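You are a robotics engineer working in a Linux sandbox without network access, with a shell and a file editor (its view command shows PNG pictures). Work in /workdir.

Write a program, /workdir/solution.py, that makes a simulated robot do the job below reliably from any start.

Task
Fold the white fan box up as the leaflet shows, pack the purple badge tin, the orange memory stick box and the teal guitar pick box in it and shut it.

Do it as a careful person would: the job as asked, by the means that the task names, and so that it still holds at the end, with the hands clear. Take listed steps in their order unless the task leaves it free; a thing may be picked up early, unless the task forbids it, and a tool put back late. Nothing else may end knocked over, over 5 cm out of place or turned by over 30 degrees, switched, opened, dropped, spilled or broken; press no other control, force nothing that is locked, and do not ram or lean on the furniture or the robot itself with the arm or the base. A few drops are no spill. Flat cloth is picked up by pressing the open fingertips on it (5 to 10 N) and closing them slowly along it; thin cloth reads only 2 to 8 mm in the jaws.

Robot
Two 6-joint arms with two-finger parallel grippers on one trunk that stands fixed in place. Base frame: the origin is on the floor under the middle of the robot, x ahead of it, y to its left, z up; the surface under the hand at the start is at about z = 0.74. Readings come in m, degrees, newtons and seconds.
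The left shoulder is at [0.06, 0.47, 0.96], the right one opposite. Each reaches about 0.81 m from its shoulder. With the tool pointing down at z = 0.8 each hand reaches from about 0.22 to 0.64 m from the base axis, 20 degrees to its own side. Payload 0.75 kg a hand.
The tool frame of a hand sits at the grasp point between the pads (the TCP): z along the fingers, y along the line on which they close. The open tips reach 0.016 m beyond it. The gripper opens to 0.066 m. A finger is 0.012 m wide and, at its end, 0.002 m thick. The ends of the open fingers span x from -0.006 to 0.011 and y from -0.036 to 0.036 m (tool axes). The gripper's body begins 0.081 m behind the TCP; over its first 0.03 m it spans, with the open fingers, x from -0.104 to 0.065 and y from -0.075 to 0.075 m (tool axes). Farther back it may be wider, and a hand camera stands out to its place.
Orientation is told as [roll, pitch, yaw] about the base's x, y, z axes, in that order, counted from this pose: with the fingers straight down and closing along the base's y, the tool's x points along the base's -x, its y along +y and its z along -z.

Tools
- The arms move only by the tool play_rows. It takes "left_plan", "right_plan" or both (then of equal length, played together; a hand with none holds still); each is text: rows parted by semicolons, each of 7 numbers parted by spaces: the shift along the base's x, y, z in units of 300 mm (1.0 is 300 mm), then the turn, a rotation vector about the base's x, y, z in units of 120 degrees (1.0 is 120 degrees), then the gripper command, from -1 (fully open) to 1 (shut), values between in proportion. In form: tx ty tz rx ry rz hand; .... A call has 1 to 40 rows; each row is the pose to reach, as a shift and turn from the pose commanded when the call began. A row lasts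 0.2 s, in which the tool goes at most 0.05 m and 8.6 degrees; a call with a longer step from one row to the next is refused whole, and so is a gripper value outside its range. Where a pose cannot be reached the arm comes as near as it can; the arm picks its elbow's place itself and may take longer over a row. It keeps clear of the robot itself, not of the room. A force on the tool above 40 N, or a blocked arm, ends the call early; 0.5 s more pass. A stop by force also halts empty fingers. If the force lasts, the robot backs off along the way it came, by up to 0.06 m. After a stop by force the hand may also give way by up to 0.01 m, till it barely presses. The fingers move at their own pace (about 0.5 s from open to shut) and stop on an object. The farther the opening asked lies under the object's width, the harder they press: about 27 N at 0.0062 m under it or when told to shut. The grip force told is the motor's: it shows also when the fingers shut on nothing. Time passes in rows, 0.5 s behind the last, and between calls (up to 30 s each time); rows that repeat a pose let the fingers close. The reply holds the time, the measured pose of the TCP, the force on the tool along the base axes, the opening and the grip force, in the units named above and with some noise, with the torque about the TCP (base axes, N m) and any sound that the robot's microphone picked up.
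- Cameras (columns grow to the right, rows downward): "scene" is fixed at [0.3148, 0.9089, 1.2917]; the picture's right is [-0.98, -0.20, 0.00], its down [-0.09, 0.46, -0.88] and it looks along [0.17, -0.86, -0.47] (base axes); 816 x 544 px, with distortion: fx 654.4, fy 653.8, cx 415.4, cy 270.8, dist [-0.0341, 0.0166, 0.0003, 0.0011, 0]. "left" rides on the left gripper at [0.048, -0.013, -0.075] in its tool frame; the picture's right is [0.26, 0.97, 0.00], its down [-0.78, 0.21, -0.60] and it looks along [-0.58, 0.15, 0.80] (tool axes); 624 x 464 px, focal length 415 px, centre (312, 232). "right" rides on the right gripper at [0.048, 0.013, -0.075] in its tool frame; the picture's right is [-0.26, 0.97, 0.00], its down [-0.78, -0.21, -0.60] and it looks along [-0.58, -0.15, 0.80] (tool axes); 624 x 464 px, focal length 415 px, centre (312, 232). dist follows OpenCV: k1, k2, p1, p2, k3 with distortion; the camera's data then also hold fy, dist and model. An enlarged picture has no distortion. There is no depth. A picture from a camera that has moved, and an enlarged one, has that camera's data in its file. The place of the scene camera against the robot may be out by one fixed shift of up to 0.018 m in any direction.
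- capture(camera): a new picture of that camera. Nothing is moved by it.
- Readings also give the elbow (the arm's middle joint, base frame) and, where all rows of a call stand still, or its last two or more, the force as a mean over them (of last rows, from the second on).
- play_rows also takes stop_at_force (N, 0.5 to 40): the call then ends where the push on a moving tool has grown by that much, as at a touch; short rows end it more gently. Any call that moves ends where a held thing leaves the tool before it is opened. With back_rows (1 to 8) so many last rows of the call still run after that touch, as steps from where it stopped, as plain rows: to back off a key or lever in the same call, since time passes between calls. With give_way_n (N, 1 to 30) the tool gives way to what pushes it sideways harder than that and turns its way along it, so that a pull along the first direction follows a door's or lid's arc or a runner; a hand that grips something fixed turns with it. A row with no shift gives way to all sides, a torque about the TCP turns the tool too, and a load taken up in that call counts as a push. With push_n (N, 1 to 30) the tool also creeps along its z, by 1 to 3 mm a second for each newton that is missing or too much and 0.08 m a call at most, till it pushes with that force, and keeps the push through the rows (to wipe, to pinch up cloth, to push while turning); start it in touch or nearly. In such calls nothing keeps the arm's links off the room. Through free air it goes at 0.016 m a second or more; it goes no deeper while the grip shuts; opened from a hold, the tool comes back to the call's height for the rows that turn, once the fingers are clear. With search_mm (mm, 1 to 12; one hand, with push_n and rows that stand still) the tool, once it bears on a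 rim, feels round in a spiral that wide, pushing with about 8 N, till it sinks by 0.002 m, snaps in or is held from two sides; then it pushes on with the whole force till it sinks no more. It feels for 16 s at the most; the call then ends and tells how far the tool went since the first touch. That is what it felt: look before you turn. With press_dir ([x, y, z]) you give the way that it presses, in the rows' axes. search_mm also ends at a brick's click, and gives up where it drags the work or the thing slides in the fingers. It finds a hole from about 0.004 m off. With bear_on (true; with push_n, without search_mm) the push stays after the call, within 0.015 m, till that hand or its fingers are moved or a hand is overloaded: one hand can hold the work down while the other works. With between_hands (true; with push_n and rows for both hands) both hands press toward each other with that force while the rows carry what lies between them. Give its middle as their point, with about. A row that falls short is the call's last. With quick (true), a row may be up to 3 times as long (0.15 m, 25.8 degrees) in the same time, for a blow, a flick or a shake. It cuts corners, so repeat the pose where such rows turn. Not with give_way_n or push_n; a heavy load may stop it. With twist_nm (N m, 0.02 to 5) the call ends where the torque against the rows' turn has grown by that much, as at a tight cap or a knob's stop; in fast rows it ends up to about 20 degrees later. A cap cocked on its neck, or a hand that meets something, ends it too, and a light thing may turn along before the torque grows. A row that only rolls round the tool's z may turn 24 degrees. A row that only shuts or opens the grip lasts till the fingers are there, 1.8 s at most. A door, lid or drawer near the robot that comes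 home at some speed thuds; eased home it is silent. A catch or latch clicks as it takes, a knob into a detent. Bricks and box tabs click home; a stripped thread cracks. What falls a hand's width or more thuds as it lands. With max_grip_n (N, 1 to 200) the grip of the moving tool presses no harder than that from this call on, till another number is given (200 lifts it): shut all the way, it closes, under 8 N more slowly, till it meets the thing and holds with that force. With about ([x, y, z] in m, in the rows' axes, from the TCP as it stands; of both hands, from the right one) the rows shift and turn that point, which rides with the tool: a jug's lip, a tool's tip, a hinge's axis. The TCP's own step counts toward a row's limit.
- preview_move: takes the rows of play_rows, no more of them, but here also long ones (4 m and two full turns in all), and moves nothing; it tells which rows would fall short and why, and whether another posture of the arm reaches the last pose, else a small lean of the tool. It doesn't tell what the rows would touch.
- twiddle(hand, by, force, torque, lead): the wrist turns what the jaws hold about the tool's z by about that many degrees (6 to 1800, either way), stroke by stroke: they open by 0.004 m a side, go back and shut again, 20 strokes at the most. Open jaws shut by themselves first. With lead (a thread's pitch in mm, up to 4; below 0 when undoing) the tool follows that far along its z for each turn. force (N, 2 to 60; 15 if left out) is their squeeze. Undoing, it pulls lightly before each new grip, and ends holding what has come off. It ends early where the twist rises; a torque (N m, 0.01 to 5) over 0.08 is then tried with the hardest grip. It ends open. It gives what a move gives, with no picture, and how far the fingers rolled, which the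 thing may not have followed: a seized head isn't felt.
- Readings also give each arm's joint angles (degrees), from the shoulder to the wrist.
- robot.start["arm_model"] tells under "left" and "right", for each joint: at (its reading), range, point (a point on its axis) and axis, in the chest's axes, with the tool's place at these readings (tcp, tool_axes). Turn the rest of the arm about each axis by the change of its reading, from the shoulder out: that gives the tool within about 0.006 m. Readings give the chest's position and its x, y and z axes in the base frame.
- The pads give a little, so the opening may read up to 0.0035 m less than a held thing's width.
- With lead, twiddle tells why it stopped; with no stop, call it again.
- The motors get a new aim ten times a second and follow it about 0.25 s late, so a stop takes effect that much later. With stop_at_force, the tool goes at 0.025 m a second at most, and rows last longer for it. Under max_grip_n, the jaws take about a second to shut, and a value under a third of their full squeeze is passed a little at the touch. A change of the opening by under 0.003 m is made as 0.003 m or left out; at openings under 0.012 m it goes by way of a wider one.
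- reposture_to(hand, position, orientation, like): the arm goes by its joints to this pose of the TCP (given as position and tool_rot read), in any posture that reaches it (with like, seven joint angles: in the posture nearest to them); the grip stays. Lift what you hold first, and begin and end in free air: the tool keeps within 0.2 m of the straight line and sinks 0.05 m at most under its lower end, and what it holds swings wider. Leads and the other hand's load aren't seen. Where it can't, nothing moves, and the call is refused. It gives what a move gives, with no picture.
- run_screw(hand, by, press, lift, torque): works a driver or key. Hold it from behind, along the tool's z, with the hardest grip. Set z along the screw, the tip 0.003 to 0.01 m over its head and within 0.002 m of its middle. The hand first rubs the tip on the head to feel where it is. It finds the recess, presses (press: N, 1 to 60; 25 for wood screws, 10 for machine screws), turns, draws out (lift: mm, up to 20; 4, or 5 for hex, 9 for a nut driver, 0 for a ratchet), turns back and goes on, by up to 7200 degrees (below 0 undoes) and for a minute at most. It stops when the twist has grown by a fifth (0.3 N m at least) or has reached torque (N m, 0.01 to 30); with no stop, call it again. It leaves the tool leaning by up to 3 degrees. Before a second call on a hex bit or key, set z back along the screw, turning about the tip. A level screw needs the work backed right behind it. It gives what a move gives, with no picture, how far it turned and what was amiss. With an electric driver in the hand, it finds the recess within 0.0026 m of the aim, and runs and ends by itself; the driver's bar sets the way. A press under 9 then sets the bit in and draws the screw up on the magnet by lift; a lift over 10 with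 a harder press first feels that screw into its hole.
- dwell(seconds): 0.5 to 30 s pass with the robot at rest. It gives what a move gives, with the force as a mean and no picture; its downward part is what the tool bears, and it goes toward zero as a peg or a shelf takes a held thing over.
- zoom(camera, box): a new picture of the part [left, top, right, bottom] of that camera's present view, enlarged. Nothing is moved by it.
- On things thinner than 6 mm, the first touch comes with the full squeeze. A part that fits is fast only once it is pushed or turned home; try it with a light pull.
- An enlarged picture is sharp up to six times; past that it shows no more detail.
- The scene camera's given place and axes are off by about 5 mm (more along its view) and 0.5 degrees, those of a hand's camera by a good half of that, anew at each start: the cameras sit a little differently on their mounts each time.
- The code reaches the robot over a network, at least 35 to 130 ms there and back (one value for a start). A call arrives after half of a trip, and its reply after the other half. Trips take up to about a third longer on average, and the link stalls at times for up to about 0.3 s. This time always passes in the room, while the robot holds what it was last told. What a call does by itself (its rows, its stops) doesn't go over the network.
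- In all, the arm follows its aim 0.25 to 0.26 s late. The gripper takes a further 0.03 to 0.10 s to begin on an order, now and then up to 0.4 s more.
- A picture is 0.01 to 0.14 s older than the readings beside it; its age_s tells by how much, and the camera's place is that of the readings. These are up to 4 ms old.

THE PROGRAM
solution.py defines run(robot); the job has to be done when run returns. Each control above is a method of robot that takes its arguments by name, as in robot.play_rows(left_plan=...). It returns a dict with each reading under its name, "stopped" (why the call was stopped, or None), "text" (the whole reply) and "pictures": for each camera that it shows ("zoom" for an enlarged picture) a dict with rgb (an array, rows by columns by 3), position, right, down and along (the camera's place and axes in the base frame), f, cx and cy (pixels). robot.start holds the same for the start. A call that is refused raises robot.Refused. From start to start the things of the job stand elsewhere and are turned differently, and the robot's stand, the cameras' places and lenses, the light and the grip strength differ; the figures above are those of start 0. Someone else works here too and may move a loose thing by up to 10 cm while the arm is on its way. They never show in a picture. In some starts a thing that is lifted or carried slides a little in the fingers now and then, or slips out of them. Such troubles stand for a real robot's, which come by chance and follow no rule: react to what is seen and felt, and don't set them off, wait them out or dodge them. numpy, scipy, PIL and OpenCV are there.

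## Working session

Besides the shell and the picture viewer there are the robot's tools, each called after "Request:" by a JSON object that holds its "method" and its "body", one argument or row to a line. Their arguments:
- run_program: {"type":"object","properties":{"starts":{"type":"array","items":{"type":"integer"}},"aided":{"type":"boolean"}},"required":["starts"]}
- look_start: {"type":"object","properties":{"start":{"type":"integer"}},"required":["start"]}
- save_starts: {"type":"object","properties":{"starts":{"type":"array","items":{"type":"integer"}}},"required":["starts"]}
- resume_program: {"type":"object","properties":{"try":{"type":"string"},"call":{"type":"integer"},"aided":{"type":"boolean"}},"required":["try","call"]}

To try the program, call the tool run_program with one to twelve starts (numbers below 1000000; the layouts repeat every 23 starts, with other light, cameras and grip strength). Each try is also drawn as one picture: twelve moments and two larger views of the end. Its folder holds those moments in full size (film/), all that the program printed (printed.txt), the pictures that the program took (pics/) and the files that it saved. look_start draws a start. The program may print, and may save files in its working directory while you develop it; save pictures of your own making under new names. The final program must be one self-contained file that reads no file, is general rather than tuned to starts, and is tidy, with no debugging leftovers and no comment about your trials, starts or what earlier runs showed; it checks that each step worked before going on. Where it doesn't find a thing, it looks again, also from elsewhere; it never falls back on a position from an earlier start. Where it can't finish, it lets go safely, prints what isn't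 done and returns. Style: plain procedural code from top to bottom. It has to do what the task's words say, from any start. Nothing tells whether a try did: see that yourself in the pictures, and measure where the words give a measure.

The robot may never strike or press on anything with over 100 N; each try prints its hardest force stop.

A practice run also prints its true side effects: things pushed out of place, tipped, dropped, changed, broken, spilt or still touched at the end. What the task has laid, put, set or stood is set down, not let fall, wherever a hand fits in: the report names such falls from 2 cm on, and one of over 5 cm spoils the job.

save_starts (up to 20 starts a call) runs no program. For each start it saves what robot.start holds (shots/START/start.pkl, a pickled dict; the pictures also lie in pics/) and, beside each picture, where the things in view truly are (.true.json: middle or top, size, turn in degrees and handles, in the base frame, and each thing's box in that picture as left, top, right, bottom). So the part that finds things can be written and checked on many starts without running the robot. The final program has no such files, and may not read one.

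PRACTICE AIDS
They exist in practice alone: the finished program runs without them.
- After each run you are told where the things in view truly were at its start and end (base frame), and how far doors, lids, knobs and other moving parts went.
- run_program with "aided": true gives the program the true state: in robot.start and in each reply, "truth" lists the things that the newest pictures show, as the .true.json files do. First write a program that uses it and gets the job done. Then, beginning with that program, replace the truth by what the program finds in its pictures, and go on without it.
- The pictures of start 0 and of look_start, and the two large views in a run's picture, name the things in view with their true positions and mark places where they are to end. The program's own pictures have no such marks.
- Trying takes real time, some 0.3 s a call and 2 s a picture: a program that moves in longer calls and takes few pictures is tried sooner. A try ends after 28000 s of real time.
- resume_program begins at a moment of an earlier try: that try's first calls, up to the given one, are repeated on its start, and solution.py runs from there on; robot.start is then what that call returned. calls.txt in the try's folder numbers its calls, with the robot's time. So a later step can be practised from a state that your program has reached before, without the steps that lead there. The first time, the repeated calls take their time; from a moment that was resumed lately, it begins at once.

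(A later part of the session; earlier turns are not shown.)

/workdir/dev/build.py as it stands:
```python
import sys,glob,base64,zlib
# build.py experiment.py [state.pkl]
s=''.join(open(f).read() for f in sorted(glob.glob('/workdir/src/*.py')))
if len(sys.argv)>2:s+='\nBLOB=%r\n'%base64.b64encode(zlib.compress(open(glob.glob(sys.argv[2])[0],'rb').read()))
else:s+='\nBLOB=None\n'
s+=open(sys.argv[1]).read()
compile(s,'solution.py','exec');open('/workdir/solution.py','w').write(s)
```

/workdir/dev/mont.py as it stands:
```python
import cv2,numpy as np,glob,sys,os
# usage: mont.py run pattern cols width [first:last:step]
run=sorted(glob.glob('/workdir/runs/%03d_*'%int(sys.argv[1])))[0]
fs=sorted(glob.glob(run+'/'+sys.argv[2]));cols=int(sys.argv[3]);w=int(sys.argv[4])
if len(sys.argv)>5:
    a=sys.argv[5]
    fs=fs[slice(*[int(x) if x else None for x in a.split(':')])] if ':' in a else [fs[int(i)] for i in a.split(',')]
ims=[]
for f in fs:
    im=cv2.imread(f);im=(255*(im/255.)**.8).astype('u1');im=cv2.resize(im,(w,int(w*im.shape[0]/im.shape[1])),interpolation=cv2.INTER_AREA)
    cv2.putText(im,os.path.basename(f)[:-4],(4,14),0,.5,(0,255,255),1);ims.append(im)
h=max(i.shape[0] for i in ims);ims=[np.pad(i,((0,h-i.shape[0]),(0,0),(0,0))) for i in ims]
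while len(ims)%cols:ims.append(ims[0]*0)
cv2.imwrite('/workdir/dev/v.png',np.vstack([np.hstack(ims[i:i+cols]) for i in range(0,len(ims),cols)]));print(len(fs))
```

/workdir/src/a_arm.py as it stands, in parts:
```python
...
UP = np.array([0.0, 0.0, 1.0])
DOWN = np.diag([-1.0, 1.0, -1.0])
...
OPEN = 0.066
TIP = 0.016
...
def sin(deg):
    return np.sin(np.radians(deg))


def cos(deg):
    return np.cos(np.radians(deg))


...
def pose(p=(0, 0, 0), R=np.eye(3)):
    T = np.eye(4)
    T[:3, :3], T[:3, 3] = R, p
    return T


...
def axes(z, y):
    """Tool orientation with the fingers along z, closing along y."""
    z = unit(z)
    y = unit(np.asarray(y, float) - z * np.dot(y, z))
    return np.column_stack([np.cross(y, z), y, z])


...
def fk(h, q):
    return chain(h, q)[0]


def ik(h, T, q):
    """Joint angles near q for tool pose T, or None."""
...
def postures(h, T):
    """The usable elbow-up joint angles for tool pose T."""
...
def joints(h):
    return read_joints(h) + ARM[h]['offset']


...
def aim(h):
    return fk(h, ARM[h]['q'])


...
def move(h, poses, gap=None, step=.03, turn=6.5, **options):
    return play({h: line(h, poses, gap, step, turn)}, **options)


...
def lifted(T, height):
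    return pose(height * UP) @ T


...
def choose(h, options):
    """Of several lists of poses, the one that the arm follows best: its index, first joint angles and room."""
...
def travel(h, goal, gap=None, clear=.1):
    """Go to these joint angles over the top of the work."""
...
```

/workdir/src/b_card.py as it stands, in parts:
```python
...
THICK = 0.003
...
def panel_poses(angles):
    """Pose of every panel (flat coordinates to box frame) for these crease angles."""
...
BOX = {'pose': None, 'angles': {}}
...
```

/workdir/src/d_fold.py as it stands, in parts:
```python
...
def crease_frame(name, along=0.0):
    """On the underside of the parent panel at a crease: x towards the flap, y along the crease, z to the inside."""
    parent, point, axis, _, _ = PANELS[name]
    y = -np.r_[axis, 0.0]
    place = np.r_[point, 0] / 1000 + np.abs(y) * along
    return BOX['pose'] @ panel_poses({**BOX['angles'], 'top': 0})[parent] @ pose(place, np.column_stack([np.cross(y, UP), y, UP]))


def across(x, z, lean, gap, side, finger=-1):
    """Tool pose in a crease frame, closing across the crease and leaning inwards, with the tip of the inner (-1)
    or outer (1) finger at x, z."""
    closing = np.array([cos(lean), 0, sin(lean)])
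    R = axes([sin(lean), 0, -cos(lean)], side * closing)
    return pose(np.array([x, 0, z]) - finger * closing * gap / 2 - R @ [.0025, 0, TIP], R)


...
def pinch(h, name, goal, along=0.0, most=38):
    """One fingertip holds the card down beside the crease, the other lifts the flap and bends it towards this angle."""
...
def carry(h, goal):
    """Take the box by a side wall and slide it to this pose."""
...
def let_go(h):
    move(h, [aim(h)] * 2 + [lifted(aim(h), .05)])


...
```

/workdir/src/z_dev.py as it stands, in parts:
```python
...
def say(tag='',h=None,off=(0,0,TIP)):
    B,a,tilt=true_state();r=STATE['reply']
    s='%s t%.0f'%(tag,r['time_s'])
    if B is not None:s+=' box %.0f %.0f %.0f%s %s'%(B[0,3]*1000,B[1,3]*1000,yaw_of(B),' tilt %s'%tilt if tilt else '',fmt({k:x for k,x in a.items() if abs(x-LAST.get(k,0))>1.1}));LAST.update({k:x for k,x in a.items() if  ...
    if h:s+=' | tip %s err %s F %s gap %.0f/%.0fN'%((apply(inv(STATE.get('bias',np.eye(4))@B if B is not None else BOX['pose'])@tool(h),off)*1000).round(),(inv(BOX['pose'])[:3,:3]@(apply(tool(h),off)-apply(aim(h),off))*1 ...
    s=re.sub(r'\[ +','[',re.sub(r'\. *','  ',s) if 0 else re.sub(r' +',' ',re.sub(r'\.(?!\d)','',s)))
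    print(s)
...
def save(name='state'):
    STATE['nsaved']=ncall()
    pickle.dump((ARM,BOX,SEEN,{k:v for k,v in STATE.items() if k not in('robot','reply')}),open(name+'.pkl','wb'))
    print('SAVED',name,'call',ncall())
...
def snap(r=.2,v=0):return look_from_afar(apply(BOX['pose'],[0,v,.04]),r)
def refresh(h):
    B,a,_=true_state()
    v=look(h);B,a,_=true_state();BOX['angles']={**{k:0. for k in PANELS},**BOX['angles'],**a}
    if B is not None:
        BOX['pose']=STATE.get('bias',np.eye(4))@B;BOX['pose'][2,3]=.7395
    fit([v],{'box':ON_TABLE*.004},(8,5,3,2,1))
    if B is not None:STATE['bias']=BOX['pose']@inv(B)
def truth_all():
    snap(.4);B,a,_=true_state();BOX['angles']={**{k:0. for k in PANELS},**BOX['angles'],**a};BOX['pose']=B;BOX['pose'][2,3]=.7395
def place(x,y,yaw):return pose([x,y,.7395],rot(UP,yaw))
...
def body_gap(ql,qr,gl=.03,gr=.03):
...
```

```bash
cd /workdir && cat >> src/d_fold.py <<'EOF'


def steady(h):
    """Hold the box on the table by its left side wall."""
    def at(side, back=0.0):
        R = axes([0, sin(37), -cos(37)], [side, 0, 0])
        return BOX['pose'] @ pose([-.0865, -.025, .034], R) @ pose([-.0025, 0, -TIP - back])
    i, q, room = choose(h, [[at(side, .05), at(side)] for side in (1, -1)])
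    travel(h, q, .03)
    refresh(h)
    move(h, [at((1, -1)[i])], step=.012)
    move(h, [aim(h)] * 4, 0, push=-4 * UP, max_grip_n=25)
    say('steady rm%.0f' % room, h)  # DEV


def lift_lid(h, goal=58):
    """Take the lid up by its tuck, so that it stays raised and a finger gets behind it."""
    def at(back, side, up=0.0):
        tuck = BOX['pose'] @ panel_poses({**BOX['angles'], 'back': back})['tuck']
        return tuck @ pose([0, .262 + up, THICK / 2], axes([0, -1, 0], [0, 0, side])) @ pose([-.0025, 0, -TIP])
    angles = np.linspace(BOX['angles']['back'], goal, 8)
    i, q, room = choose(h, [[at(angles[0], side, .04)] + [at(a, side) for a in angles] for side in (1, -1)])
    side = (1, -1)[i]
    travel(h, q, .03, .07)
    refresh(h)
    move(h, [at(angles[0], side)], step=.012)
    move(h, [at(angles[0], side)] * 3, 0, max_grip_n=200)
    move(h, [at(a, side) for a in angles] + [at(goal, side)], step=.02)
    snap(.25, .08); say('lifted rm%.0f gap %.0f' % (room, 1000 * body_gap(joints('left'), joints('right'))), h)  # DEV
    rest = .6 * (goal - 12)
    move(h, [at(a, side) for a in np.linspace(goal, rest, 5)], step=.02)
    move(h, [at(rest, side)] * 2 + [at(rest, side, .04)], .024)


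def behind_lid(back, lid, side, away=0.0):
    """Pose of the shut fingers in the back crease's frame, with their tips behind the lid's far end."""
    def way(a):
        return np.array([cos(a), sin(a)])
    lean = np.clip(back + lid - 130, -55, 0)
    end = np.array([0, THICK / 2]) + .0452 * way(back) + .1281 * way(back + lid) + (THICK / 2 + away) * way(back + lid - 90)
    x, z = end - .016 * way(max(back + lid, 113 + lean)) + .002 * way(lean) * cos(back + lid - 90 - lean)
    return across(x, z, lean, 0, side)


def shut_lid(h, other):
    start = np.array([BOX['angles']['back'], BOX['angles']['lid']])
    raising = list(np.linspace(start, (75, 35), 8)) + [(78, 45), (80, 55)]
    lowering = [(80, 63), (80, 70), (80, 76), (80, 82), (81, 87), (83, 91), (87, 91), (91, 89)]
    frame = crease_frame('back')
    i, q, room = choose(h, [[frame @ pose([.03, 0, 0]) @ behind_lid(*start, side, .008)]
                            + [frame @ behind_lid(*s, side) for s in raising + lowering] for side in (1, -1)])
    side = (1, -1)[i]
    travel(h, ik(h, lifted(fk(h, q), .06), q), 0, .14)
    refresh(h)
    frame = crease_frame('back')
    move(h, [frame @ pose([.03, 0, 0]) @ behind_lid(*start, side, .008), frame @ behind_lid(*start, side, .008)], step=.02)
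    for part in (raising[:4], raising[4:8], raising[8:]):  # DEV
        move(h, [frame @ behind_lid(*s, side) for s in part], step=.02)
        snap(.2, .03); say('lid rm%.0f gap %.0f' % (room, 1000 * body_gap(joints('left'), joints('right'))), h)  # DEV
    move(other, [aim(other)] * 2 + [aim(other) @ pose([0, 0, -.1])], .024)
    save('s1')  # DEV
    for k in range(0, 8, 2):  # DEV
        move(h, [frame @ behind_lid(*s, side) for s in lowering[k:k + 2]], step=.008)
        snap(.14, 0); say('lid', h)  # DEV
    move(h, [aim(h)] * 4, push=-10 * UP)
    snap(.14, 0); say('pressed', h)  # DEV
    let_go(h)
EOF
cat > dev/e18.py <<'EOF'
def park(h):
    s=1 if h=='left' else -1
    travel(h,postures(h,pose([.3,s*.35,1.05],DOWN))[0],OPEN)
def main(robot):
    h='left';truth_all()
    park('right')
    carry(h,place(.35,.365,-110));truth_all()
    for n in ('wingL','wingR'):
      for i in range(6):
        if BOX['angles'][n]>87:break
        pinch(h,n,170,along=.18,most=38);truth_all()
    say('wings');save('s0')
    carry(h,place(.385,.185,-18));truth_all()
    for i in range(6):
        if BOX['angles']['tuck']>90:break
        pinch(h,'tuck',175,most=42 if BOX['angles']['tuck']>50 else 38);truth_all()
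    say('tuck')
EOF
python3 dev/build.py dev/e18.py 'runs/054_*/state.pkl'
```

```text
(no output)
```

Request:
{"method": "resume_program", "body": {
  "try": "runs/054_start19",
  "call": 355,
  "aided": true
}}

```text
start 19: the program ran to its end; ended at 685 s after 112 calls; force stops 1, the hardest at 40 N; side effects: none; picture: runs/056_start19/film.png
truly, at the start (base frame, m): white fan box middle [0.355, 0.093, 0.741], turned -80.0 degrees; purple badge tin middle [0.318, -0.175, 0.758], turned -101.0 degrees; white fan box inside top [0.357, 0.094, 0.743], turned -80.0 degrees; orange memory stick box middle [0.382, -0.223, 0.757], turned -120.0 degrees; teal guitar pick box middle [0.46, -0.239, 0.757], turned -104.0 degrees; white fan box front wall middle [0.265, 0.078, 0.741], turned to -0.0 degrees (shut 90.0, open 0.0); white fan box left side middle [0.337, 0.201, 0.741], turned to 0.0 degrees (shut 90.0, open 0.0); white fan box back wall middle [0.446, 0.109, 0.741], turned to -0.0 degrees (shut 90.0, open 0.0); white fan box wall top middle [0.239, 0.074, 0.741], turned to -0.0 degrees (shut 90.0, open 0.0); white fan box left front ear middle [0.244, 0.185, 0.741], turned to -0.0 degrees (shut 90.0, open 0.0); white fan box right side middle [0.373, -0.014, 0.741], turned to 0.0 degrees (shut 90.0, open 0.0); white fan box inner wall middle [0.214, 0.069, 0.741], turned to -0.0 degrees (shut 90.0, open 0.0); white fan box left back ear middle [0.427, 0.216, 0.741], turned to 0.0 degrees (shut 90.0, open 0.0); brown goods board middle [0.386, -0.214, 0.744], turned -113.0 degrees; white fan box right front ear middle [0.28, -0.03, 0.741], turned to -0.0 degrees (shut 90.0, open 0.0); white fan box right back ear middle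 [0.463, 0.001, 0.741], turned to 0.0 degrees (shut 90.0, open 0.0)
truly, at the end (base frame, m): white fan box middle [0.392, 0.178, 0.742], turned -18.0 degrees; purple badge tin middle [0.318, -0.175, 0.758], turned -101.0 degrees; orange memory stick box middle [0.382, -0.223, 0.757], turned -120.0 degrees; teal guitar pick box middle [0.46, -0.239, 0.757], turned -104.0 degrees; white fan box lid flap middle [0.469, 0.407, 0.76], turned to 92.2 degrees (shut 90.0, open 0.0); white fan box lid middle [0.449, 0.347, 0.741], turned to 0.0 degrees (shut 90.0, open 0.0); white fan box left lid wing middle [0.373, 0.376, 0.758], turned to 93.5 degrees (shut 90.0, open 0.0); white fan box right lid wing middle [0.527, 0.324, 0.758], turned to 93.1 degrees (shut 90.0, open 0.0); white fan box back wall middle [0.421, 0.265, 0.742], turned to -0.0 degrees (shut 90.0, open 0.0); white fan box left back ear middle [0.356, 0.263, 0.764], turned to 82.7 degrees (shut 90.0, open 0.0); white fan box right back ear middle [0.473, 0.224, 0.764], turned to 83.2 degrees (shut 90.0, open 0.0); white fan box left side middle [0.31, 0.206, 0.764], turned to 89.8 degrees (shut 90.0, open 0.0); white fan box right side middle [0.475, 0.151, 0.764], turned to 89.1 degrees (shut 90.0, open 0.0); white fan box wall top middle [0.372, 0.116, 0.787], turned to 88.4 degrees (shut 90.0, open 0.0); white fan box front wall middle [0.37, 0.113, 0.764], turned to 89.3 degrees (shut 90.0, open 0.0); brown goods board middle [0.386, -0.214, 0.744], turned -113.0 degrees
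truly, parts that move: white fan box front wall turns from 90 (shut) to 0 (open) degrees: -0 at the start, -0 to 89.7 on the way, 89.3 at the end; white fan box left side turns from 90 (shut) to 0 (open) degrees: 0 at the start, 0 to 89.8 on the way, 89.8 at the end; white fan box back wall turns from 90 (shut) to 0 (open) degrees: -0 at the start, -0.2 to 0.1 on the way, -0 at the end; white fan box wall top turns from 90 (shut) to 0 (open) degrees: -0 at the start, -0 to 88.4 on the way, 88.4 at the end; white fan box left front ear turns from 90 (shut) to 0 (open) degrees: -0 at the start, -0 to -0 on the way, -0 at the end; white fan box right side turns from 90 (shut) to 0 (open) degrees: 0 at the start, 0 to 89.1 on the way, 89.1 at the end; white fan box inner wall turns from 90 (shut) to 0 (open) degrees: -0 at the start, -0 to 105.8 on the way, 90.7 at the end; white fan box left back ear turns from 90 (shut) to 0 (open) degrees: 0 at the start, 0 to 82.9 on the way, 82.7 at the end
gripped room 25 t528 box 403 388 172 sL=89 sR=89 beL=83 beR=83 F=89 T=88 I=91 | tip [-86 -1 16] err [2 -1 -2] F [-8 0 -3] gap 2/32N
carried t534 box 354 360 -111 | tip [-92 -2 77] err [0 -1 -1] F [0 -1 -6] gap 35/0N
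wL 0>67 rm15 an24 (60/10) t545 box 354 360 -110 wL=66 | tip [-59 184 4] err [-3 0 0] F [-5 -9 25] gap 49/8N
ENDED stopped in row 1 (left hand): the force on the tool passed its limit at 40 N (the readings are from after the stop); the commanded pose is now the measured one
wL 30>162 rm14 an29 (59/9) t561 box 349 353 -111 wL=162 | tip [-54 181 4] err [-0 -1 0] F [-5 -11 25] gap 9/15N
wL 87>170 rm13 an34 (35/0) t576 box 349 353 -111 wL=166 | tip [-48 182 4] err [-6 -2 0] F [-5 -10 25] gap 7/26N
wR 0>59 rm15 an17 (53/9) t591 box 351 350 -112 wL=94 wR=57 | tip [68 181 4] err [2 -1 -0] F [5 -12 28] gap 44/8N
wR 26>158 rm13 an28 (59/9) t607 box 352 351 -111 wR=160 | tip [54 181 3] err [-1 -2 -1] F [3 -12 26] gap 9/21N
wR 85>170 rm13 an34 (36/0) t622 box 354 349 -112 wR=166 | tip [48 180 4] err [6 -1 0] F [6 -11 24] gap 8/25N
wings t626 box 356 350 -111 wR=93
SAVED s0 call 429
gripped room 23 t632 box 356 350 -111 | tip [-86 -1 18] err [1 -1 -0] F [-1 5 -3] gap 7/0N
carried t638 box 391 183 -18 | tip [-90 -4 75] err [2 -1 -4] F [-1 -1 -4] gap 35/0N
tk 1>68 rm25 an24 (59/9) t651 box 391 183 -18 tk=66 | tip [-0 221 2] err [-3 2 -0] F [-16 3 33] gap 49/8N
tk 31>159 rm24 an29 (58/8) t666 box 392 180 -19 tk=163 | tip [1 214 3] err [-1 -1 -1] F [-11 4 28] gap 9/18N
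tk 87>167 rm22 an33 (34/0) t681 box 393 181 -18 | tip [4 214 4] err [-1 8 0] F [-8 8 27] gap 8/21N
tuck t685 box 392 178 -18 tk=92
SAVED state call 467
```

```bash
cd /workdir && cat > dev/e19.py <<'EOF'
def main(robot):
    h='left';truth_all()
    steady('right');lift_lid(h);truth_all();say('up');save('s0')
    shut_lid(h,'right');truth_all();say('end')
EOF
python3 dev/build.py dev/e19.py 'runs/056_*/state.pkl'
```

```text
(no output)
```

Request:
{"method": "resume_program", "body": {
  "try": "runs/056_start19",
  "call": 467,
  "aided": true
}}

```text
start 19: the program ran to its end; ended at 732 s after 38 calls; force stops 1, the hardest at 40 N; side effects: fan box lid is still touched; fan box flap is still touched; picture: runs/057_start19/film.png
truly, at the start (base frame, m): white fan box middle [0.355, 0.093, 0.741], turned -80.0 degrees; purple badge tin middle [0.318, -0.175, 0.758], turned -101.0 degrees; white fan box inside top [0.357, 0.094, 0.743], turned -80.0 degrees; orange memory stick box middle [0.382, -0.223, 0.757], turned -120.0 degrees; teal guitar pick box middle [0.46, -0.239, 0.757], turned -104.0 degrees; white fan box front wall middle [0.265, 0.078, 0.741], turned to -0.0 degrees (shut 90.0, open 0.0); white fan box left side middle [0.337, 0.201, 0.741], turned to 0.0 degrees (shut 90.0, open 0.0); white fan box back wall middle [0.446, 0.109, 0.741], turned to -0.0 degrees (shut 90.0, open 0.0); white fan box wall top middle [0.239, 0.074, 0.741], turned to -0.0 degrees (shut 90.0, open 0.0); white fan box left front ear middle [0.244, 0.185, 0.741], turned to -0.0 degrees (shut 90.0, open 0.0); white fan box right side middle [0.373, -0.014, 0.741], turned to 0.0 degrees (shut 90.0, open 0.0); white fan box inner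 wall middle [0.214, 0.069, 0.741], turned to -0.0 degrees (shut 90.0, open 0.0); white fan box left back ear middle [0.427, 0.216, 0.741], turned to 0.0 degrees (shut 90.0, open 0.0); brown goods board middle [0.386, -0.214, 0.744], turned -113.0 degrees; white fan box right front ear middle [0.28, -0.03, 0.741], turned to -0.0 degrees (shut 90.0, open 0.0); white fan box right back ear middle [0.463, 0.001, 0.741], turned to 0.0 degrees (shut 90.0, open 0.0)
truly, at the end (base frame, m): white fan box middle [0.289, 0.022, 0.746], turned -40.0 degrees; purple badge tin middle [0.318, -0.175, 0.758], turned -101.0 degrees; white fan box inside top [0.29, 0.023, 0.748], turned -40.0 degrees; orange memory stick box middle [0.382, -0.223, 0.757], turned -120.0 degrees; teal guitar pick box middle [0.46, -0.239, 0.757], turned -104.0 degrees; white fan box left lid wing middle [0.286, 0.143, 0.851], turned to 93.5 degrees (shut 90.0, open 0.0); white fan box lid middle [0.359, 0.104, 0.847], turned to 38.5 degrees (shut 90.0, open 0.0); white fan box lid flap middle [0.352, 0.095, 0.907], turned to 104.3 degrees (shut 90.0, open 0.0); white fan box left back ear middle [0.285, 0.112, 0.773], turned to 85.1 degrees (shut 90.0, open 0.0); white fan box back wall middle [0.344, 0.086, 0.767], turned to 41.5 degrees (shut 90.0, open 0.0); white fan box right lid wing middle [0.41, 0.039, 0.851], turned to 93.0 degrees (shut 90.0, open 0.0); white fan box left side middle [0.222, 0.077, 0.769], turned to 89.2 degrees (shut 90.0, open 0.0); white fan box right back ear middle [0.379, 0.032, 0.773], turned to 85.0 degrees (shut 90.0, open 0.0); white fan box wall top middle [0.245, -0.031, 0.787], turned to 88.4 degrees (shut 90.0, open 0.0); white fan box inner wall middle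 [0.248, -0.027, 0.765], turned to 90.7 degrees (shut 90.0, open 0.0); white fan box front wall middle [0.244, -0.032, 0.764], turned to 89.3 degrees (shut 90.0, open 0.0)
truly, parts that move: white fan box front wall turns from 90 (shut) to 0 (open) degrees: -0 at the start, -0 to 89.4 on the way, 89.3 at the end; white fan box left side turns from 90 (shut) to 0 (open) degrees: 0 at the start, 0 to 89.8 on the way, 89.2 at the end; white fan box back wall turns from 90 (shut) to 0 (open) degrees: -0 at the start, -0.2 to 90.6 on the way, 41.5 at the end; white fan box wall top turns from 90 (shut) to 0 (open) degrees: -0 at the start, -0 to 88.4 on the way, 88.4 at the end; white fan box left front ear turns from 90 (shut) to 0 (open) degrees: -0 at the start, -0 to -0 on the way, -0 at the end; white fan box right side turns from 90 (shut) to 0 (open) degrees: 0 at the start, 0 to 89.1 on the way, 89.1 at the end; white fan box inner wall turns from 90 (shut) to 0 (open) degrees: -0 at the start, -0 to 90.7 on the way, 90.7 at the end; white fan box left back ear turns from 90 (shut) to 0 (open) degrees: 0 at the start, 0 to 90 on the way, 85.1 at the end
steady rm4 t695 box 391 179 -18 sL=90 beL=83 beR=83 F=89 T=88 I=91 wL=94 wR=93 tk=92 | tip [-85 -25 31] err [0 -2 -4] F [1 6 1] gap 2/27N
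lifted rm25 gap 27 t703 box 391 179 -18 beL=86 beR=86 B=47 Lid=14 tk=90 | tip [1 145 157] err [-1 1 -2] F [-7 5 2] gap 2/33N
up t707 box 391 179 -18 sR=89 beL=83 B=16 Lid=-0 tk=92
SAVED s0 call 483
lid rm12 gap 184 t716 box 390 180 -18 tilt 1 feR=90 beL=86 B=44 Lid=9 | tip [1 171 119] err [-2 2 -2] F [7 5 -3] gap 0/26N
lid rm12 gap 52 t719 box 390 179 -18 tilt 1 beL=90 B=90 Lid=12 | tip [2 49 150] err [-0 3 -0] F [-4 3 -1] gap 0/26N
lid rm12 gap 3 t721 box 390 179 -18 tilt 1 Lid=41 | tip [3 5 124] err [1 4 -2] F [-8 4 0] gap 0/26N
SAVED s1 call 493
lid t724 box 309 55 -40 beL=88 beR=87 B=64 Lid=23 | tip [-10 132 102] err [-0 0 -2] F [-6 2 1] gap 0/26N
lid t726 box 294 33 -38 B=58 Lid=21 tk=96 | tip [-1 149 82] err [1 -0 -1] F [1 1 3] gap 0/26N
lid t728 box 287 18 -38 beL=83 beR=84 B=26 Lid=56 tk=101 | tip [-3 162 60] err [2 4 1] F [-5 6 6] gap 0/26N
lid t729 box 287 14 -38 tilt 18 B=27 Lid=73 tk=97 | tip [-3 161 29] err [3 6 0] F [-4 7 6] gap 0/26N
pressed t730 box 283 10 -38 tilt 19 tk=100 | tip [-3 167 25] err [2 7 -2] F [5 2 5] gap 0/26N
end t732 box 289 21 -40 tilt 4 beL=85 beR=85 B=42 Lid=38 tk=104
SAVED state call 505
```

```bash
cd /workdir && python3 dev/mont.py 57 'pics/*zoom*.png' 4 480 2:10; tail -24 runs/057_start19/calls.txt | cut -c1-150
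```

```text
8
482 707.2 s play_rows
483 707.3 s zoom
484 712.0 s play_rows
485 712.1 s capture
486 714.1 s play_rows
487 716.1 s play_rows
488 716.3 s zoom
489 719.0 s play_rows
490 719.1 s zoom
491 720.7 s play_rows
492 720.8 s zoom
493 722.8 s play_rows
494 724.2 s play_rows
495 724.4 s zoom
496 725.9 s play_rows
497 726.0 s zoom
498 727.5 s play_rows
499 727.6 s zoom
500 728.9 s play_rows
501 729.0 s zoom
502 730.4 s play_rows
503 730.5 s zoom
504 732.0 s play_rows
505 732.1 s zoom
```

View /workdir/dev/v.png

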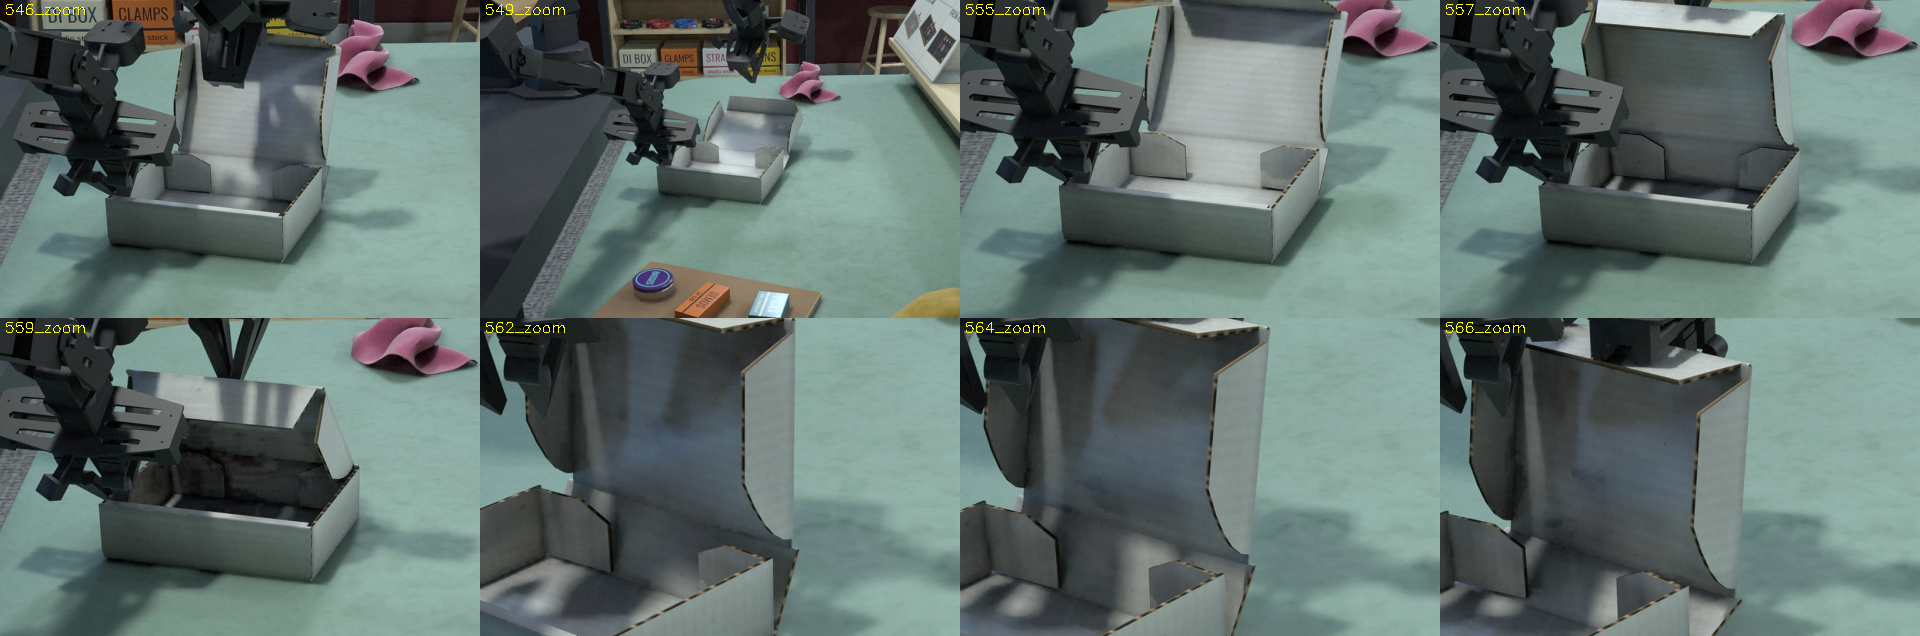

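```bash
cd /workdir && python3 - <<'EOF'
s=open('src/d_fold.py').read()
a=s.index('def steady(h):');b=s.index('def lift_lid(')
s=s[:a]+'''def steady(h):
    """Hold the box on the table by pressing on top of its front wall."""
    def at(side, z):
        return crease_frame('front', -.04) @ across(-.002, z, -35, 0, side, 1)
    i, q, room = choose(h, [[at(side, .1), at(side, .048)] for side in (1, -1)])
    side = (1, -1)[i]
    travel(h, q, 0)
    refresh(h)
    move(h, [at(side, z) for z in (.058, .053, .049)], step=.012)
    say('steady rm%.0f' % room, h)  # DEV
    move(h, [aim(h)] * 4, push=-10 * UP + BOX['pose'][:3, 1])
    say('steady', h)  # DEV


'''+s[b:]
a=s.index('def behind_lid(')
s=s[:a]+'''def behind_lid(back, lid, side, away=0.0):
    """Pose of the shut fingers in the back crease's frame, with their tips behind the lid."""
    def way(a):
        return np.array([cos(a), sin(a)])
    lean = np.clip(back + lid - 140, -55, -15)
    end = np.array([0, THICK / 2]) + .0452 * way(back) + .1281 * way(back + lid) + (THICK / 2 + away) * way(back + lid - 90)
    inset = np.interp(back + lid, (85, 135), (.016, .05))
    x, z = end - inset * way(max(back + lid, 113 + lean)) + .002 * way(lean) * cos(back + lid - 90 - lean)
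    return across(x, z, lean, 0, side)


def shut_lid(h, other):
    start = np.array([BOX['angles']['back'], BOX['angles']['lid']])
    raising = list(np.linspace(start, (75, 35), 8)) + [(78, 45), (80, 55)]
    lowering = [(80, 63), (80, 70), (80, 76), (80, 82), (81, 87), (83, 91), (87, 91), (91, 89)]
    frame = crease_frame('back', .03)
    i, q, room = choose(h, [[frame @ pose([.03, 0, 0]) @ behind_lid(*start, side, .008)]
                            + [frame @ behind_lid(*s, side) for s in raising + lowering] for side in (1, -1)])
    side = (1, -1)[i]
    travel(h, ik(h, lifted(fk(h, q), .06), q), 0, .14)
    refresh(h)
    frame = crease_frame('back', .03)
    move(h, [frame @ pose([.03, 0, 0]) @ behind_lid(*start, side, .008), frame @ behind_lid(*start, side, .008)], step=.02)
    for part in (raising[:4], raising[4:]):  # DEV
        move(h, [frame @ behind_lid(*s, side) for s in part], step=.02)
        say('lid rm%.0f gap %.0f' % (room, 1000 * body_gap(joints('left'), joints('right'), 0, 0)), h)  # DEV
    snap(.14, 0); save('s1')  # DEV
    for k in range(0, 8, 2):  # DEV
        move(h, [frame @ behind_lid(*s, side) for s in lowering[k:k + 2]], step=.008)
        snap(.14, 0); say('lid gap %.0f' % (1000 * body_gap(joints('left'), joints('right'), 0, 0)), h)  # DEV
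    move(h, [aim(h)] * 4, push=-6 * UP)
    snap(.14, 0); say('pressed', h); save('s2')  # DEV
    let_go(h)
    snap(.14, 0); say('free', h)  # DEV
'''
open('src/d_fold.py','w').write(s)
EOF
python3 dev/build.py dev/e19.py 'runs/056_*/state.pkl'
```

```text
(no output)
```

Request:
{"method": "resume_program", "body": {
  "try": "runs/056_start19",
  "call": 467,
  "aided": true
}}

```text
start 19: the program ran to its end; ended at 728 s after 35 calls; force stops 1, the hardest at 42 N; side effects: fan box lid is still touched; picture: runs/058_start19/film.png
truly, at the start (base frame, m): white fan box middle [0.355, 0.093, 0.741], turned -80.0 degrees; purple badge tin middle [0.318, -0.175, 0.758], turned -101.0 degrees; white fan box inside top [0.357, 0.094, 0.743], turned -80.0 degrees; orange memory stick box middle [0.382, -0.223, 0.757], turned -120.0 degrees; teal guitar pick box middle [0.46, -0.239, 0.757], turned -104.0 degrees; white fan box front wall middle [0.265, 0.078, 0.741], turned to -0.0 degrees (shut 90.0, open 0.0); white fan box left side middle [0.337, 0.201, 0.741], turned to 0.0 degrees (shut 90.0, open 0.0); white fan box back wall middle [0.446, 0.109, 0.741], turned to -0.0 degrees (shut 90.0, open 0.0); white fan box wall top middle [0.239, 0.074, 0.741], turned to -0.0 degrees (shut 90.0, open 0.0); white fan box left front ear middle [0.244, 0.185, 0.741], turned to -0.0 degrees (shut 90.0, open 0.0); white fan box right side middle [0.373, -0.014, 0.741], turned to 0.0 degrees (shut 90.0, open 0.0); white fan box inner wall middle [0.214, 0.069, 0.741], turned to -0.0 degrees (shut 90.0, open 0.0); white fan box left back ear middle [0.427, 0.216, 0.741], turned to 0.0 degrees (shut 90.0, open 0.0); brown goods board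 middle [0.386, -0.214, 0.744], turned -113.0 degrees; white fan box right front ear middle [0.28, -0.03, 0.741], turned to -0.0 degrees (shut 90.0, open 0.0); white fan box right back ear middle [0.463, 0.001, 0.741], turned to 0.0 degrees (shut 90.0, open 0.0)
truly, at the end (base frame, m): white fan box middle [0.4, 0.163, 0.742], turned -26.0 degrees; purple badge tin middle [0.318, -0.175, 0.758], turned -101.0 degrees; orange memory stick box middle [0.382, -0.223, 0.757], turned -120.0 degrees; teal guitar pick box middle [0.46, -0.239, 0.757], turned -104.0 degrees; white fan box wall top middle [0.371, 0.104, 0.787], turned to 90.4 degrees (shut 90.0, open 0.0); white fan box lid flap middle [0.388, 0.139, 0.862], turned to 92.5 degrees (shut 90.0, open 0.0); white fan box lid middle [0.414, 0.191, 0.831], turned to 55.4 degrees (shut 90.0, open 0.0); white fan box front wall middle [0.37, 0.101, 0.764], turned to 89.4 degrees (shut 90.0, open 0.0); white fan box inner wall middle [0.373, 0.107, 0.764], turned to 88.7 degrees (shut 90.0, open 0.0); white fan box right lid wing middle [0.481, 0.143, 0.821], turned to 93.1 degrees (shut 90.0, open 0.0); white fan box left side middle [0.322, 0.201, 0.764], turned to 89.2 degrees (shut 90.0, open 0.0); white fan box left lid wing middle [0.335, 0.214, 0.821], turned to 93.4 degrees (shut 90.0, open 0.0); white fan box right front ear middle [0.423, 0.078, 0.764], turned to 89.6 degrees (shut 90.0, open 0.0); white fan box right side middle [0.478, 0.125, 0.764], turned to 89.2 degrees (shut 90.0, open 0.0); white fan box right back ear middle [0.484, 0.195, 0.764], turned to 88.8 degrees (shut 90.0, open 0.0); white fan box back wall middle [0.432, 0.228, 0.764], turned to 80.0 degrees (shut 90.0, open 0.0)
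truly, parts that move: white fan box front wall turns from 90 (shut) to 0 (open) degrees: -0 at the start, -0 to 90.6 on the way, 89.4 at the end; white fan box left side turns from 90 (shut) to 0 (open) degrees: 0 at the start, 0 to 89.8 on the way, 89.2 at the end; white fan box back wall turns from 90 (shut) to 0 (open) degrees: -0 at the start, -0.8 to 90.6 on the way, 80 at the end; white fan box wall top turns from 90 (shut) to 0 (open) degrees: -0 at the start, -0 to 90.4 on the way, 90.4 at the end; white fan box left front ear turns from 90 (shut) to 0 (open) degrees: -0 at the start, -0 to -0 on the way, -0 at the end; white fan box right side turns from 90 (shut) to 0 (open) degrees: 0 at the start, 0 to 89.2 on the way, 89.2 at the end; white fan box inner wall turns from 90 (shut) to 0 (open) degrees: -0 at the start, -0 to 90.7 on the way, 88.7 at the end; white fan box left back ear turns from 90 (shut) to 0 (open) degrees: 0 at the start, 0 to 83.4 on the way, 83.3 at the end
steady rm14 t693 box 393 179 -18 sL=90 sR=89 beL=83 beR=83 F=90 T=88 wL=94 wR=93 tk=92 | tip [-39 -68 50] err [-1 1 0] F [-2 -9 7] gap 0/25N
steady t694 box 392 178 -18 tilt 2 | tip [-38 -68 47] err [-0 -1 0] F [2 9 9] gap 0/26N
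lifted rm25 gap 38 t703 box 392 178 -19 tilt 3 B=31 Lid=36 tk=81 | tip [-1 146 156] err [-1 2 -2] F [-4 4 3] gap 2/33N
up t707 box 392 177 -19 tilt 2 B=9 Lid=13 tk=86
SAVED s0 call 483
lid rm9 gap 230 t716 box 392 177 -19 tilt 3 feR=90 I=91 B=28 Lid=29 | tip [31 167 117] err [-2 3 -4] F [8 5 -4] gap 0/26N
lid rm9 gap 56 t719 box 391 176 -18 beR=90 B=91 Lid=42 | tip [32 27 104] err [-1 3 1] F [-4 1 4] gap 0/26N
SAVED s1 call 489
lid gap 37 t720 box 391 175 -18 Lid=58 | tip [32 17 85] err [-1 5 -2] F [-5 3 3] gap 0/26N
lid gap 24 t722 box 392 175 -19 Lid=70 tk=90 | tip [33 9 73] err [1 4 -1] F [0 3 5] gap 0/25N
lid gap 22 t724 box 393 174 -19 Lid=72 tk=94 | tip [34 8 71] err [3 9 12] F [-17 10 25] gap 0/26N
lid gap 20 t725 box 399 167 -23 T=90 I=90 | tip [34 10 70] err [12 10 20] F [-17 12 30] gap 0/26N
ENDED stopped in row 3 (left hand): the force on the tool passed its limit at 42 N (the readings are from after the stop); the commanded pose is now the measured one
pressed t726 box 399 167 -23 | tip [33 10 71] err [0 0 0] F [-3 -0 5] gap 0/26N
SAVED s2 call 499
free t728 box 400 163 -26 beR=89 B=80 Lid=55 tk=92 | tip [29 16 120] err [-1 2 -1] F [0 0 -4] gap 0/26N
end t728 box 400 163 -26 
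SAVED state call 502
```

```bash
cd /workdir && python3 dev/mont.py 58 'pics/*zoom*.png' 4 480 2:11
```

```text
9
```

View /workdir/dev/v.png

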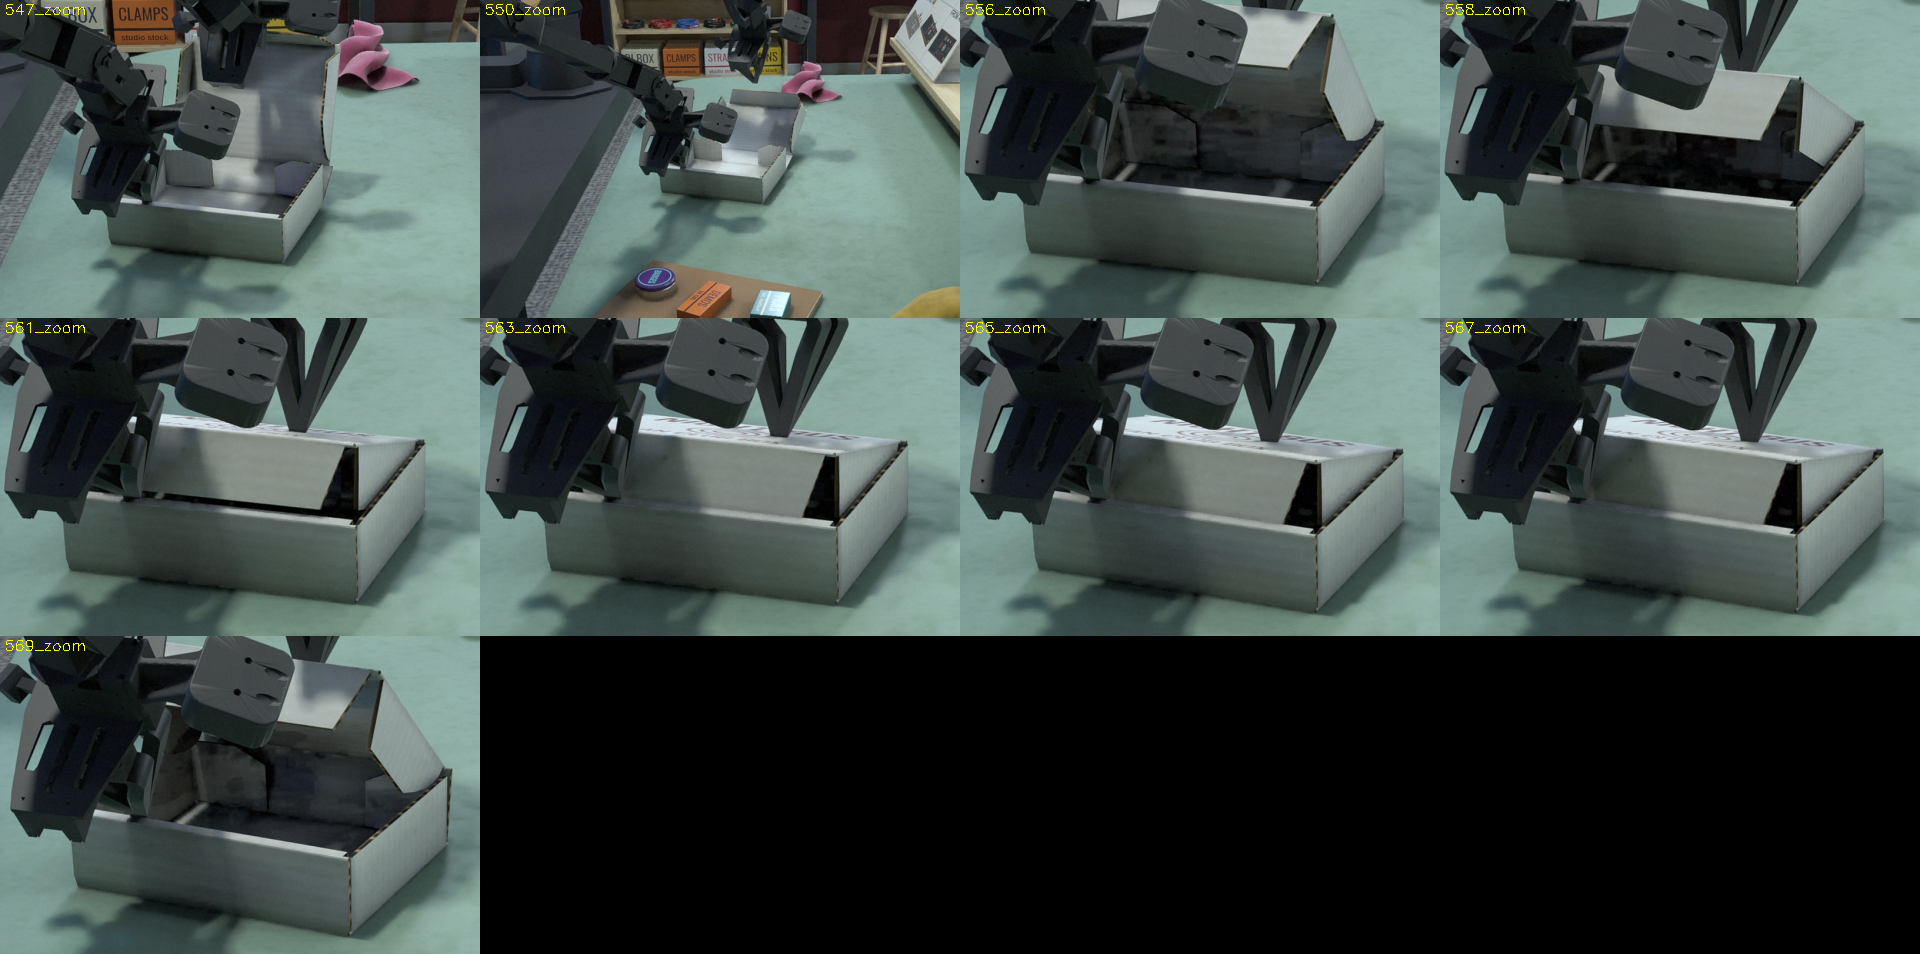

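```bash
cd /workdir && python3 - <<'EOF'
s=open('src/d_fold.py').read()
s=s.replace("@ across(-.002, z, -35, 0, side, 1)","@ across(-.0045, z, -35, .009, side, 1)")
s=s.replace("    travel(h, q, 0)\n    refresh(h)\n    move(h, [at(side, z) for z in (.058, .053, .049)], step=.012)\n    say('steady rm%.0f' % room, h)  # DEV\n    move(h, [aim(h)] * 4, push=-10 * UP + BOX['pose'][:3, 1])",
"    travel(h, q, .009)\n    refresh(h)\n    move(h, [at(side, z) for z in (.058, .053, .049)], step=.012)\n    say('steady rm%.0f' % room, h)  # DEV\n    move(h, [aim(h)] * 4, push=-10 * UP + 2 * BOX['pose'][:3, 1])")
s=s.replace("panel_poses({**BOX['angles'], 'back': back})['tuck']","panel_poses({**BOX['angles'], 'back': back * .6, 'lid': back * .55})['tuck']")
s=s.replace("lowering = [(80, 63), (80, 70), (80, 76), (80, 82), (81, 87), (83, 91), (87, 91), (91, 89)]","lowering = [(90, 55), (89, 63), (88, 68), (88, 72), (88, 77), (88, 82), (89, 86), (90, 90)]")
s=s.replace("raising = list(np.linspace(start, (75, 35), 8)) + [(78, 45), (80, 55)]","raising = list(np.linspace(start, (80, 30), 8)) + [(88, 35), (90, 45)]")
s=s.replace("""    for k in range(0, 8, 2):  # DEV
""","""    for k in range(0, 8, 2):  # DEV
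        if k == 6:
            move(other, [aim(other)] * 2 + [aim(other) @ pose([0, 0, -.08])])
""")
open('src/d_fold.py','w').write(s)
EOF
python3 dev/build.py dev/e19.py 'runs/056_*/state.pkl'
```

```text
(no output)
```

Request:
{"method": "resume_program", "body": {
  "try": "runs/056_start19",
  "call": 467,
  "aided": true
}}

```text
start 19: the program ran to its end; ended at 729 s after 36 calls; force stops 0; side effects: fan box lid is still touched; picture: runs/059_start19/film.png
truly, at the start (base frame, m): white fan box middle [0.355, 0.093, 0.741], turned -80.0 degrees; purple badge tin middle [0.318, -0.175, 0.758], turned -101.0 degrees; white fan box inside top [0.357, 0.094, 0.743], turned -80.0 degrees; orange memory stick box middle [0.382, -0.223, 0.757], turned -120.0 degrees; teal guitar pick box middle [0.46, -0.239, 0.757], turned -104.0 degrees; white fan box front wall middle [0.265, 0.078, 0.741], turned to -0.0 degrees (shut 90.0, open 0.0); white fan box left side middle [0.337, 0.201, 0.741], turned to 0.0 degrees (shut 90.0, open 0.0); white fan box back wall middle [0.446, 0.109, 0.741], turned to -0.0 degrees (shut 90.0, open 0.0); white fan box wall top middle [0.239, 0.074, 0.741], turned to -0.0 degrees (shut 90.0, open 0.0); white fan box left front ear middle [0.244, 0.185, 0.741], turned to -0.0 degrees (shut 90.0, open 0.0); white fan box right side middle [0.373, -0.014, 0.741], turned to 0.0 degrees (shut 90.0, open 0.0); white fan box inner wall middle [0.214, 0.069, 0.741], turned to -0.0 degrees (shut 90.0, open 0.0); white fan box left back ear middle [0.427, 0.216, 0.741], turned to 0.0 degrees (shut 90.0, open 0.0); brown goods board middle [0.386, -0.214, 0.744], turned -113.0 degrees; white fan box right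 front ear middle [0.28, -0.03, 0.741], turned to -0.0 degrees (shut 90.0, open 0.0); white fan box right back ear middle [0.463, 0.001, 0.741], turned to 0.0 degrees (shut 90.0, open 0.0)
truly, at the end (base frame, m): white fan box middle [0.387, 0.161, 0.741], turned -21.0 degrees; purple badge tin middle [0.318, -0.175, 0.758], turned -101.0 degrees; white fan box inside top [0.387, 0.163, 0.743], turned -21.0 degrees; orange memory stick box middle [0.382, -0.223, 0.757], turned -120.0 degrees; teal guitar pick box middle [0.46, -0.239, 0.757], turned -104.0 degrees; white fan box lid middle [0.395, 0.183, 0.823], turned to 63.2 degrees (shut 90.0, open 0.0); white fan box right lid wing middle [0.466, 0.143, 0.811], turned to 93.1 degrees (shut 90.0, open 0.0); white fan box lid flap middle [0.373, 0.125, 0.845], turned to 92.3 degrees (shut 90.0, open 0.0); white fan box wall top middle [0.363, 0.1, 0.787], turned to 88.4 degrees (shut 90.0, open 0.0); white fan box right side middle [0.468, 0.13, 0.764], turned to 89.3 degrees (shut 90.0, open 0.0); white fan box right back ear middle [0.468, 0.201, 0.764], turned to 88.9 degrees (shut 90.0, open 0.0); white fan box back wall middle [0.413, 0.229, 0.764], turned to 81.4 degrees (shut 90.0, open 0.0); white fan box front wall middle [0.362, 0.096, 0.764], turned to 89.3 degrees (shut 90.0, open 0.0); white fan box inner wall middle [0.364, 0.103, 0.765], turned to 90.7 degrees (shut 90.0, open 0.0); white fan box left lid wing middle [0.315, 0.201, 0.811], turned to 93.4 degrees (shut 90.0, open 0.0); white fan box right front ear middle [0.417, 0.079, 0.764], turned to 89.6 degrees (shut 90.0, open 0.0)
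truly, parts that move: white fan box front wall turns from 90 (shut) to 0 (open) degrees: -0 at the start, -0 to 90.6 on the way, 89.3 at the end; white fan box left side turns from 90 (shut) to 0 (open) degrees: 0 at the start, 0 to 89.8 on the way, 89.2 at the end; white fan box back wall turns from 90 (shut) to 0 (open) degrees: -0 at the start, -0 to 90.6 on the way, 81.4 at the end; white fan box wall top turns from 90 (shut) to 0 (open) degrees: -0 at the start, -0 to 88.4 on the way, 88.4 at the end; white fan box left front ear turns from 90 (shut) to 0 (open) degrees: -0 at the start, -0 to -0 on the way, -0 at the end; white fan box right side turns from 90 (shut) to 0 (open) degrees: 0 at the start, 0 to 89.3 on the way, 89.3 at the end; white fan box inner wall turns from 90 (shut) to 0 (open) degrees: -0 at the start, -0 to 90.7 on the way, 90.7 at the end; white fan box left back ear turns from 90 (shut) to 0 (open) degrees: 0 at the start, 0 to 83.5 on the way, 83.2 at the end
steady rm13 t693 box 393 179 -18 sL=90 sR=89 beL=83 beR=83 F=90 T=88 wL=94 wR=93 tk=92 | tip [-38 -62 53] err [0 0 1] F [-1 -9 7] gap 9/0N
steady t694 box 393 179 -18 | tip [-38 -62 53] err [0 1 0] F [-0 -8 17] gap 8/0N
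lifted rm22 gap 4 t703 box 393 179 -18 B=32 Lid=35 | tip [4 141 149] err [-1 3 -2] F [-5 5 1] gap 2/33N
up t707 box 393 179 -18 feR=91 B=10 Lid=13
SAVED s0 call 483
lid rm10 gap 228 t716 box 393 179 -18 I=91 Lid=31 | tip [30 164 120] err [-2 2 -4] F [9 5 -4] gap 0/26N
lid rm10 gap 49 t719 box 393 179 -18 beR=90 B=91 Lid=43 | tip [32 18 103] err [-0 3 1] F [-5 2 4] gap 0/26N
SAVED s1 call 489
lid gap 28 t720 box 393 179 -18 Lid=60 tk=94 | tip [33 6 84] err [1 4 -0] F [-4 2 7] gap 0/26N
lid gap 20 t722 box 394 179 -19 Lid=67 tk=103 | tip [33 2 76] err [2 4 1] F [2 1 7] gap 0/26N
lid gap 11 t723 box 394 179 -19 Lid=80 tk=113 | tip [33 -2 61] err [1 4 -1] F [0 1 7] gap 0/26N
lid gap 68 t726 box 391 175 -18 feR=90 F=89 Lid=91 tk=92 | tip [33 -4 47] err [0 2 -2] F [1 2 5] gap 0/26N
pressed t727 box 391 175 -18 | tip [33 -3 46] err [-0 2 -2] F [2 0 0] gap 0/26N
SAVED s2 call 500
free t729 box 387 161 -21 B=81 Lid=63 | tip [32 12 94] err [0 1 -4] F [1 2 -4] gap 0/26N
end t729 box 387 161 -21 
SAVED state call 503
```

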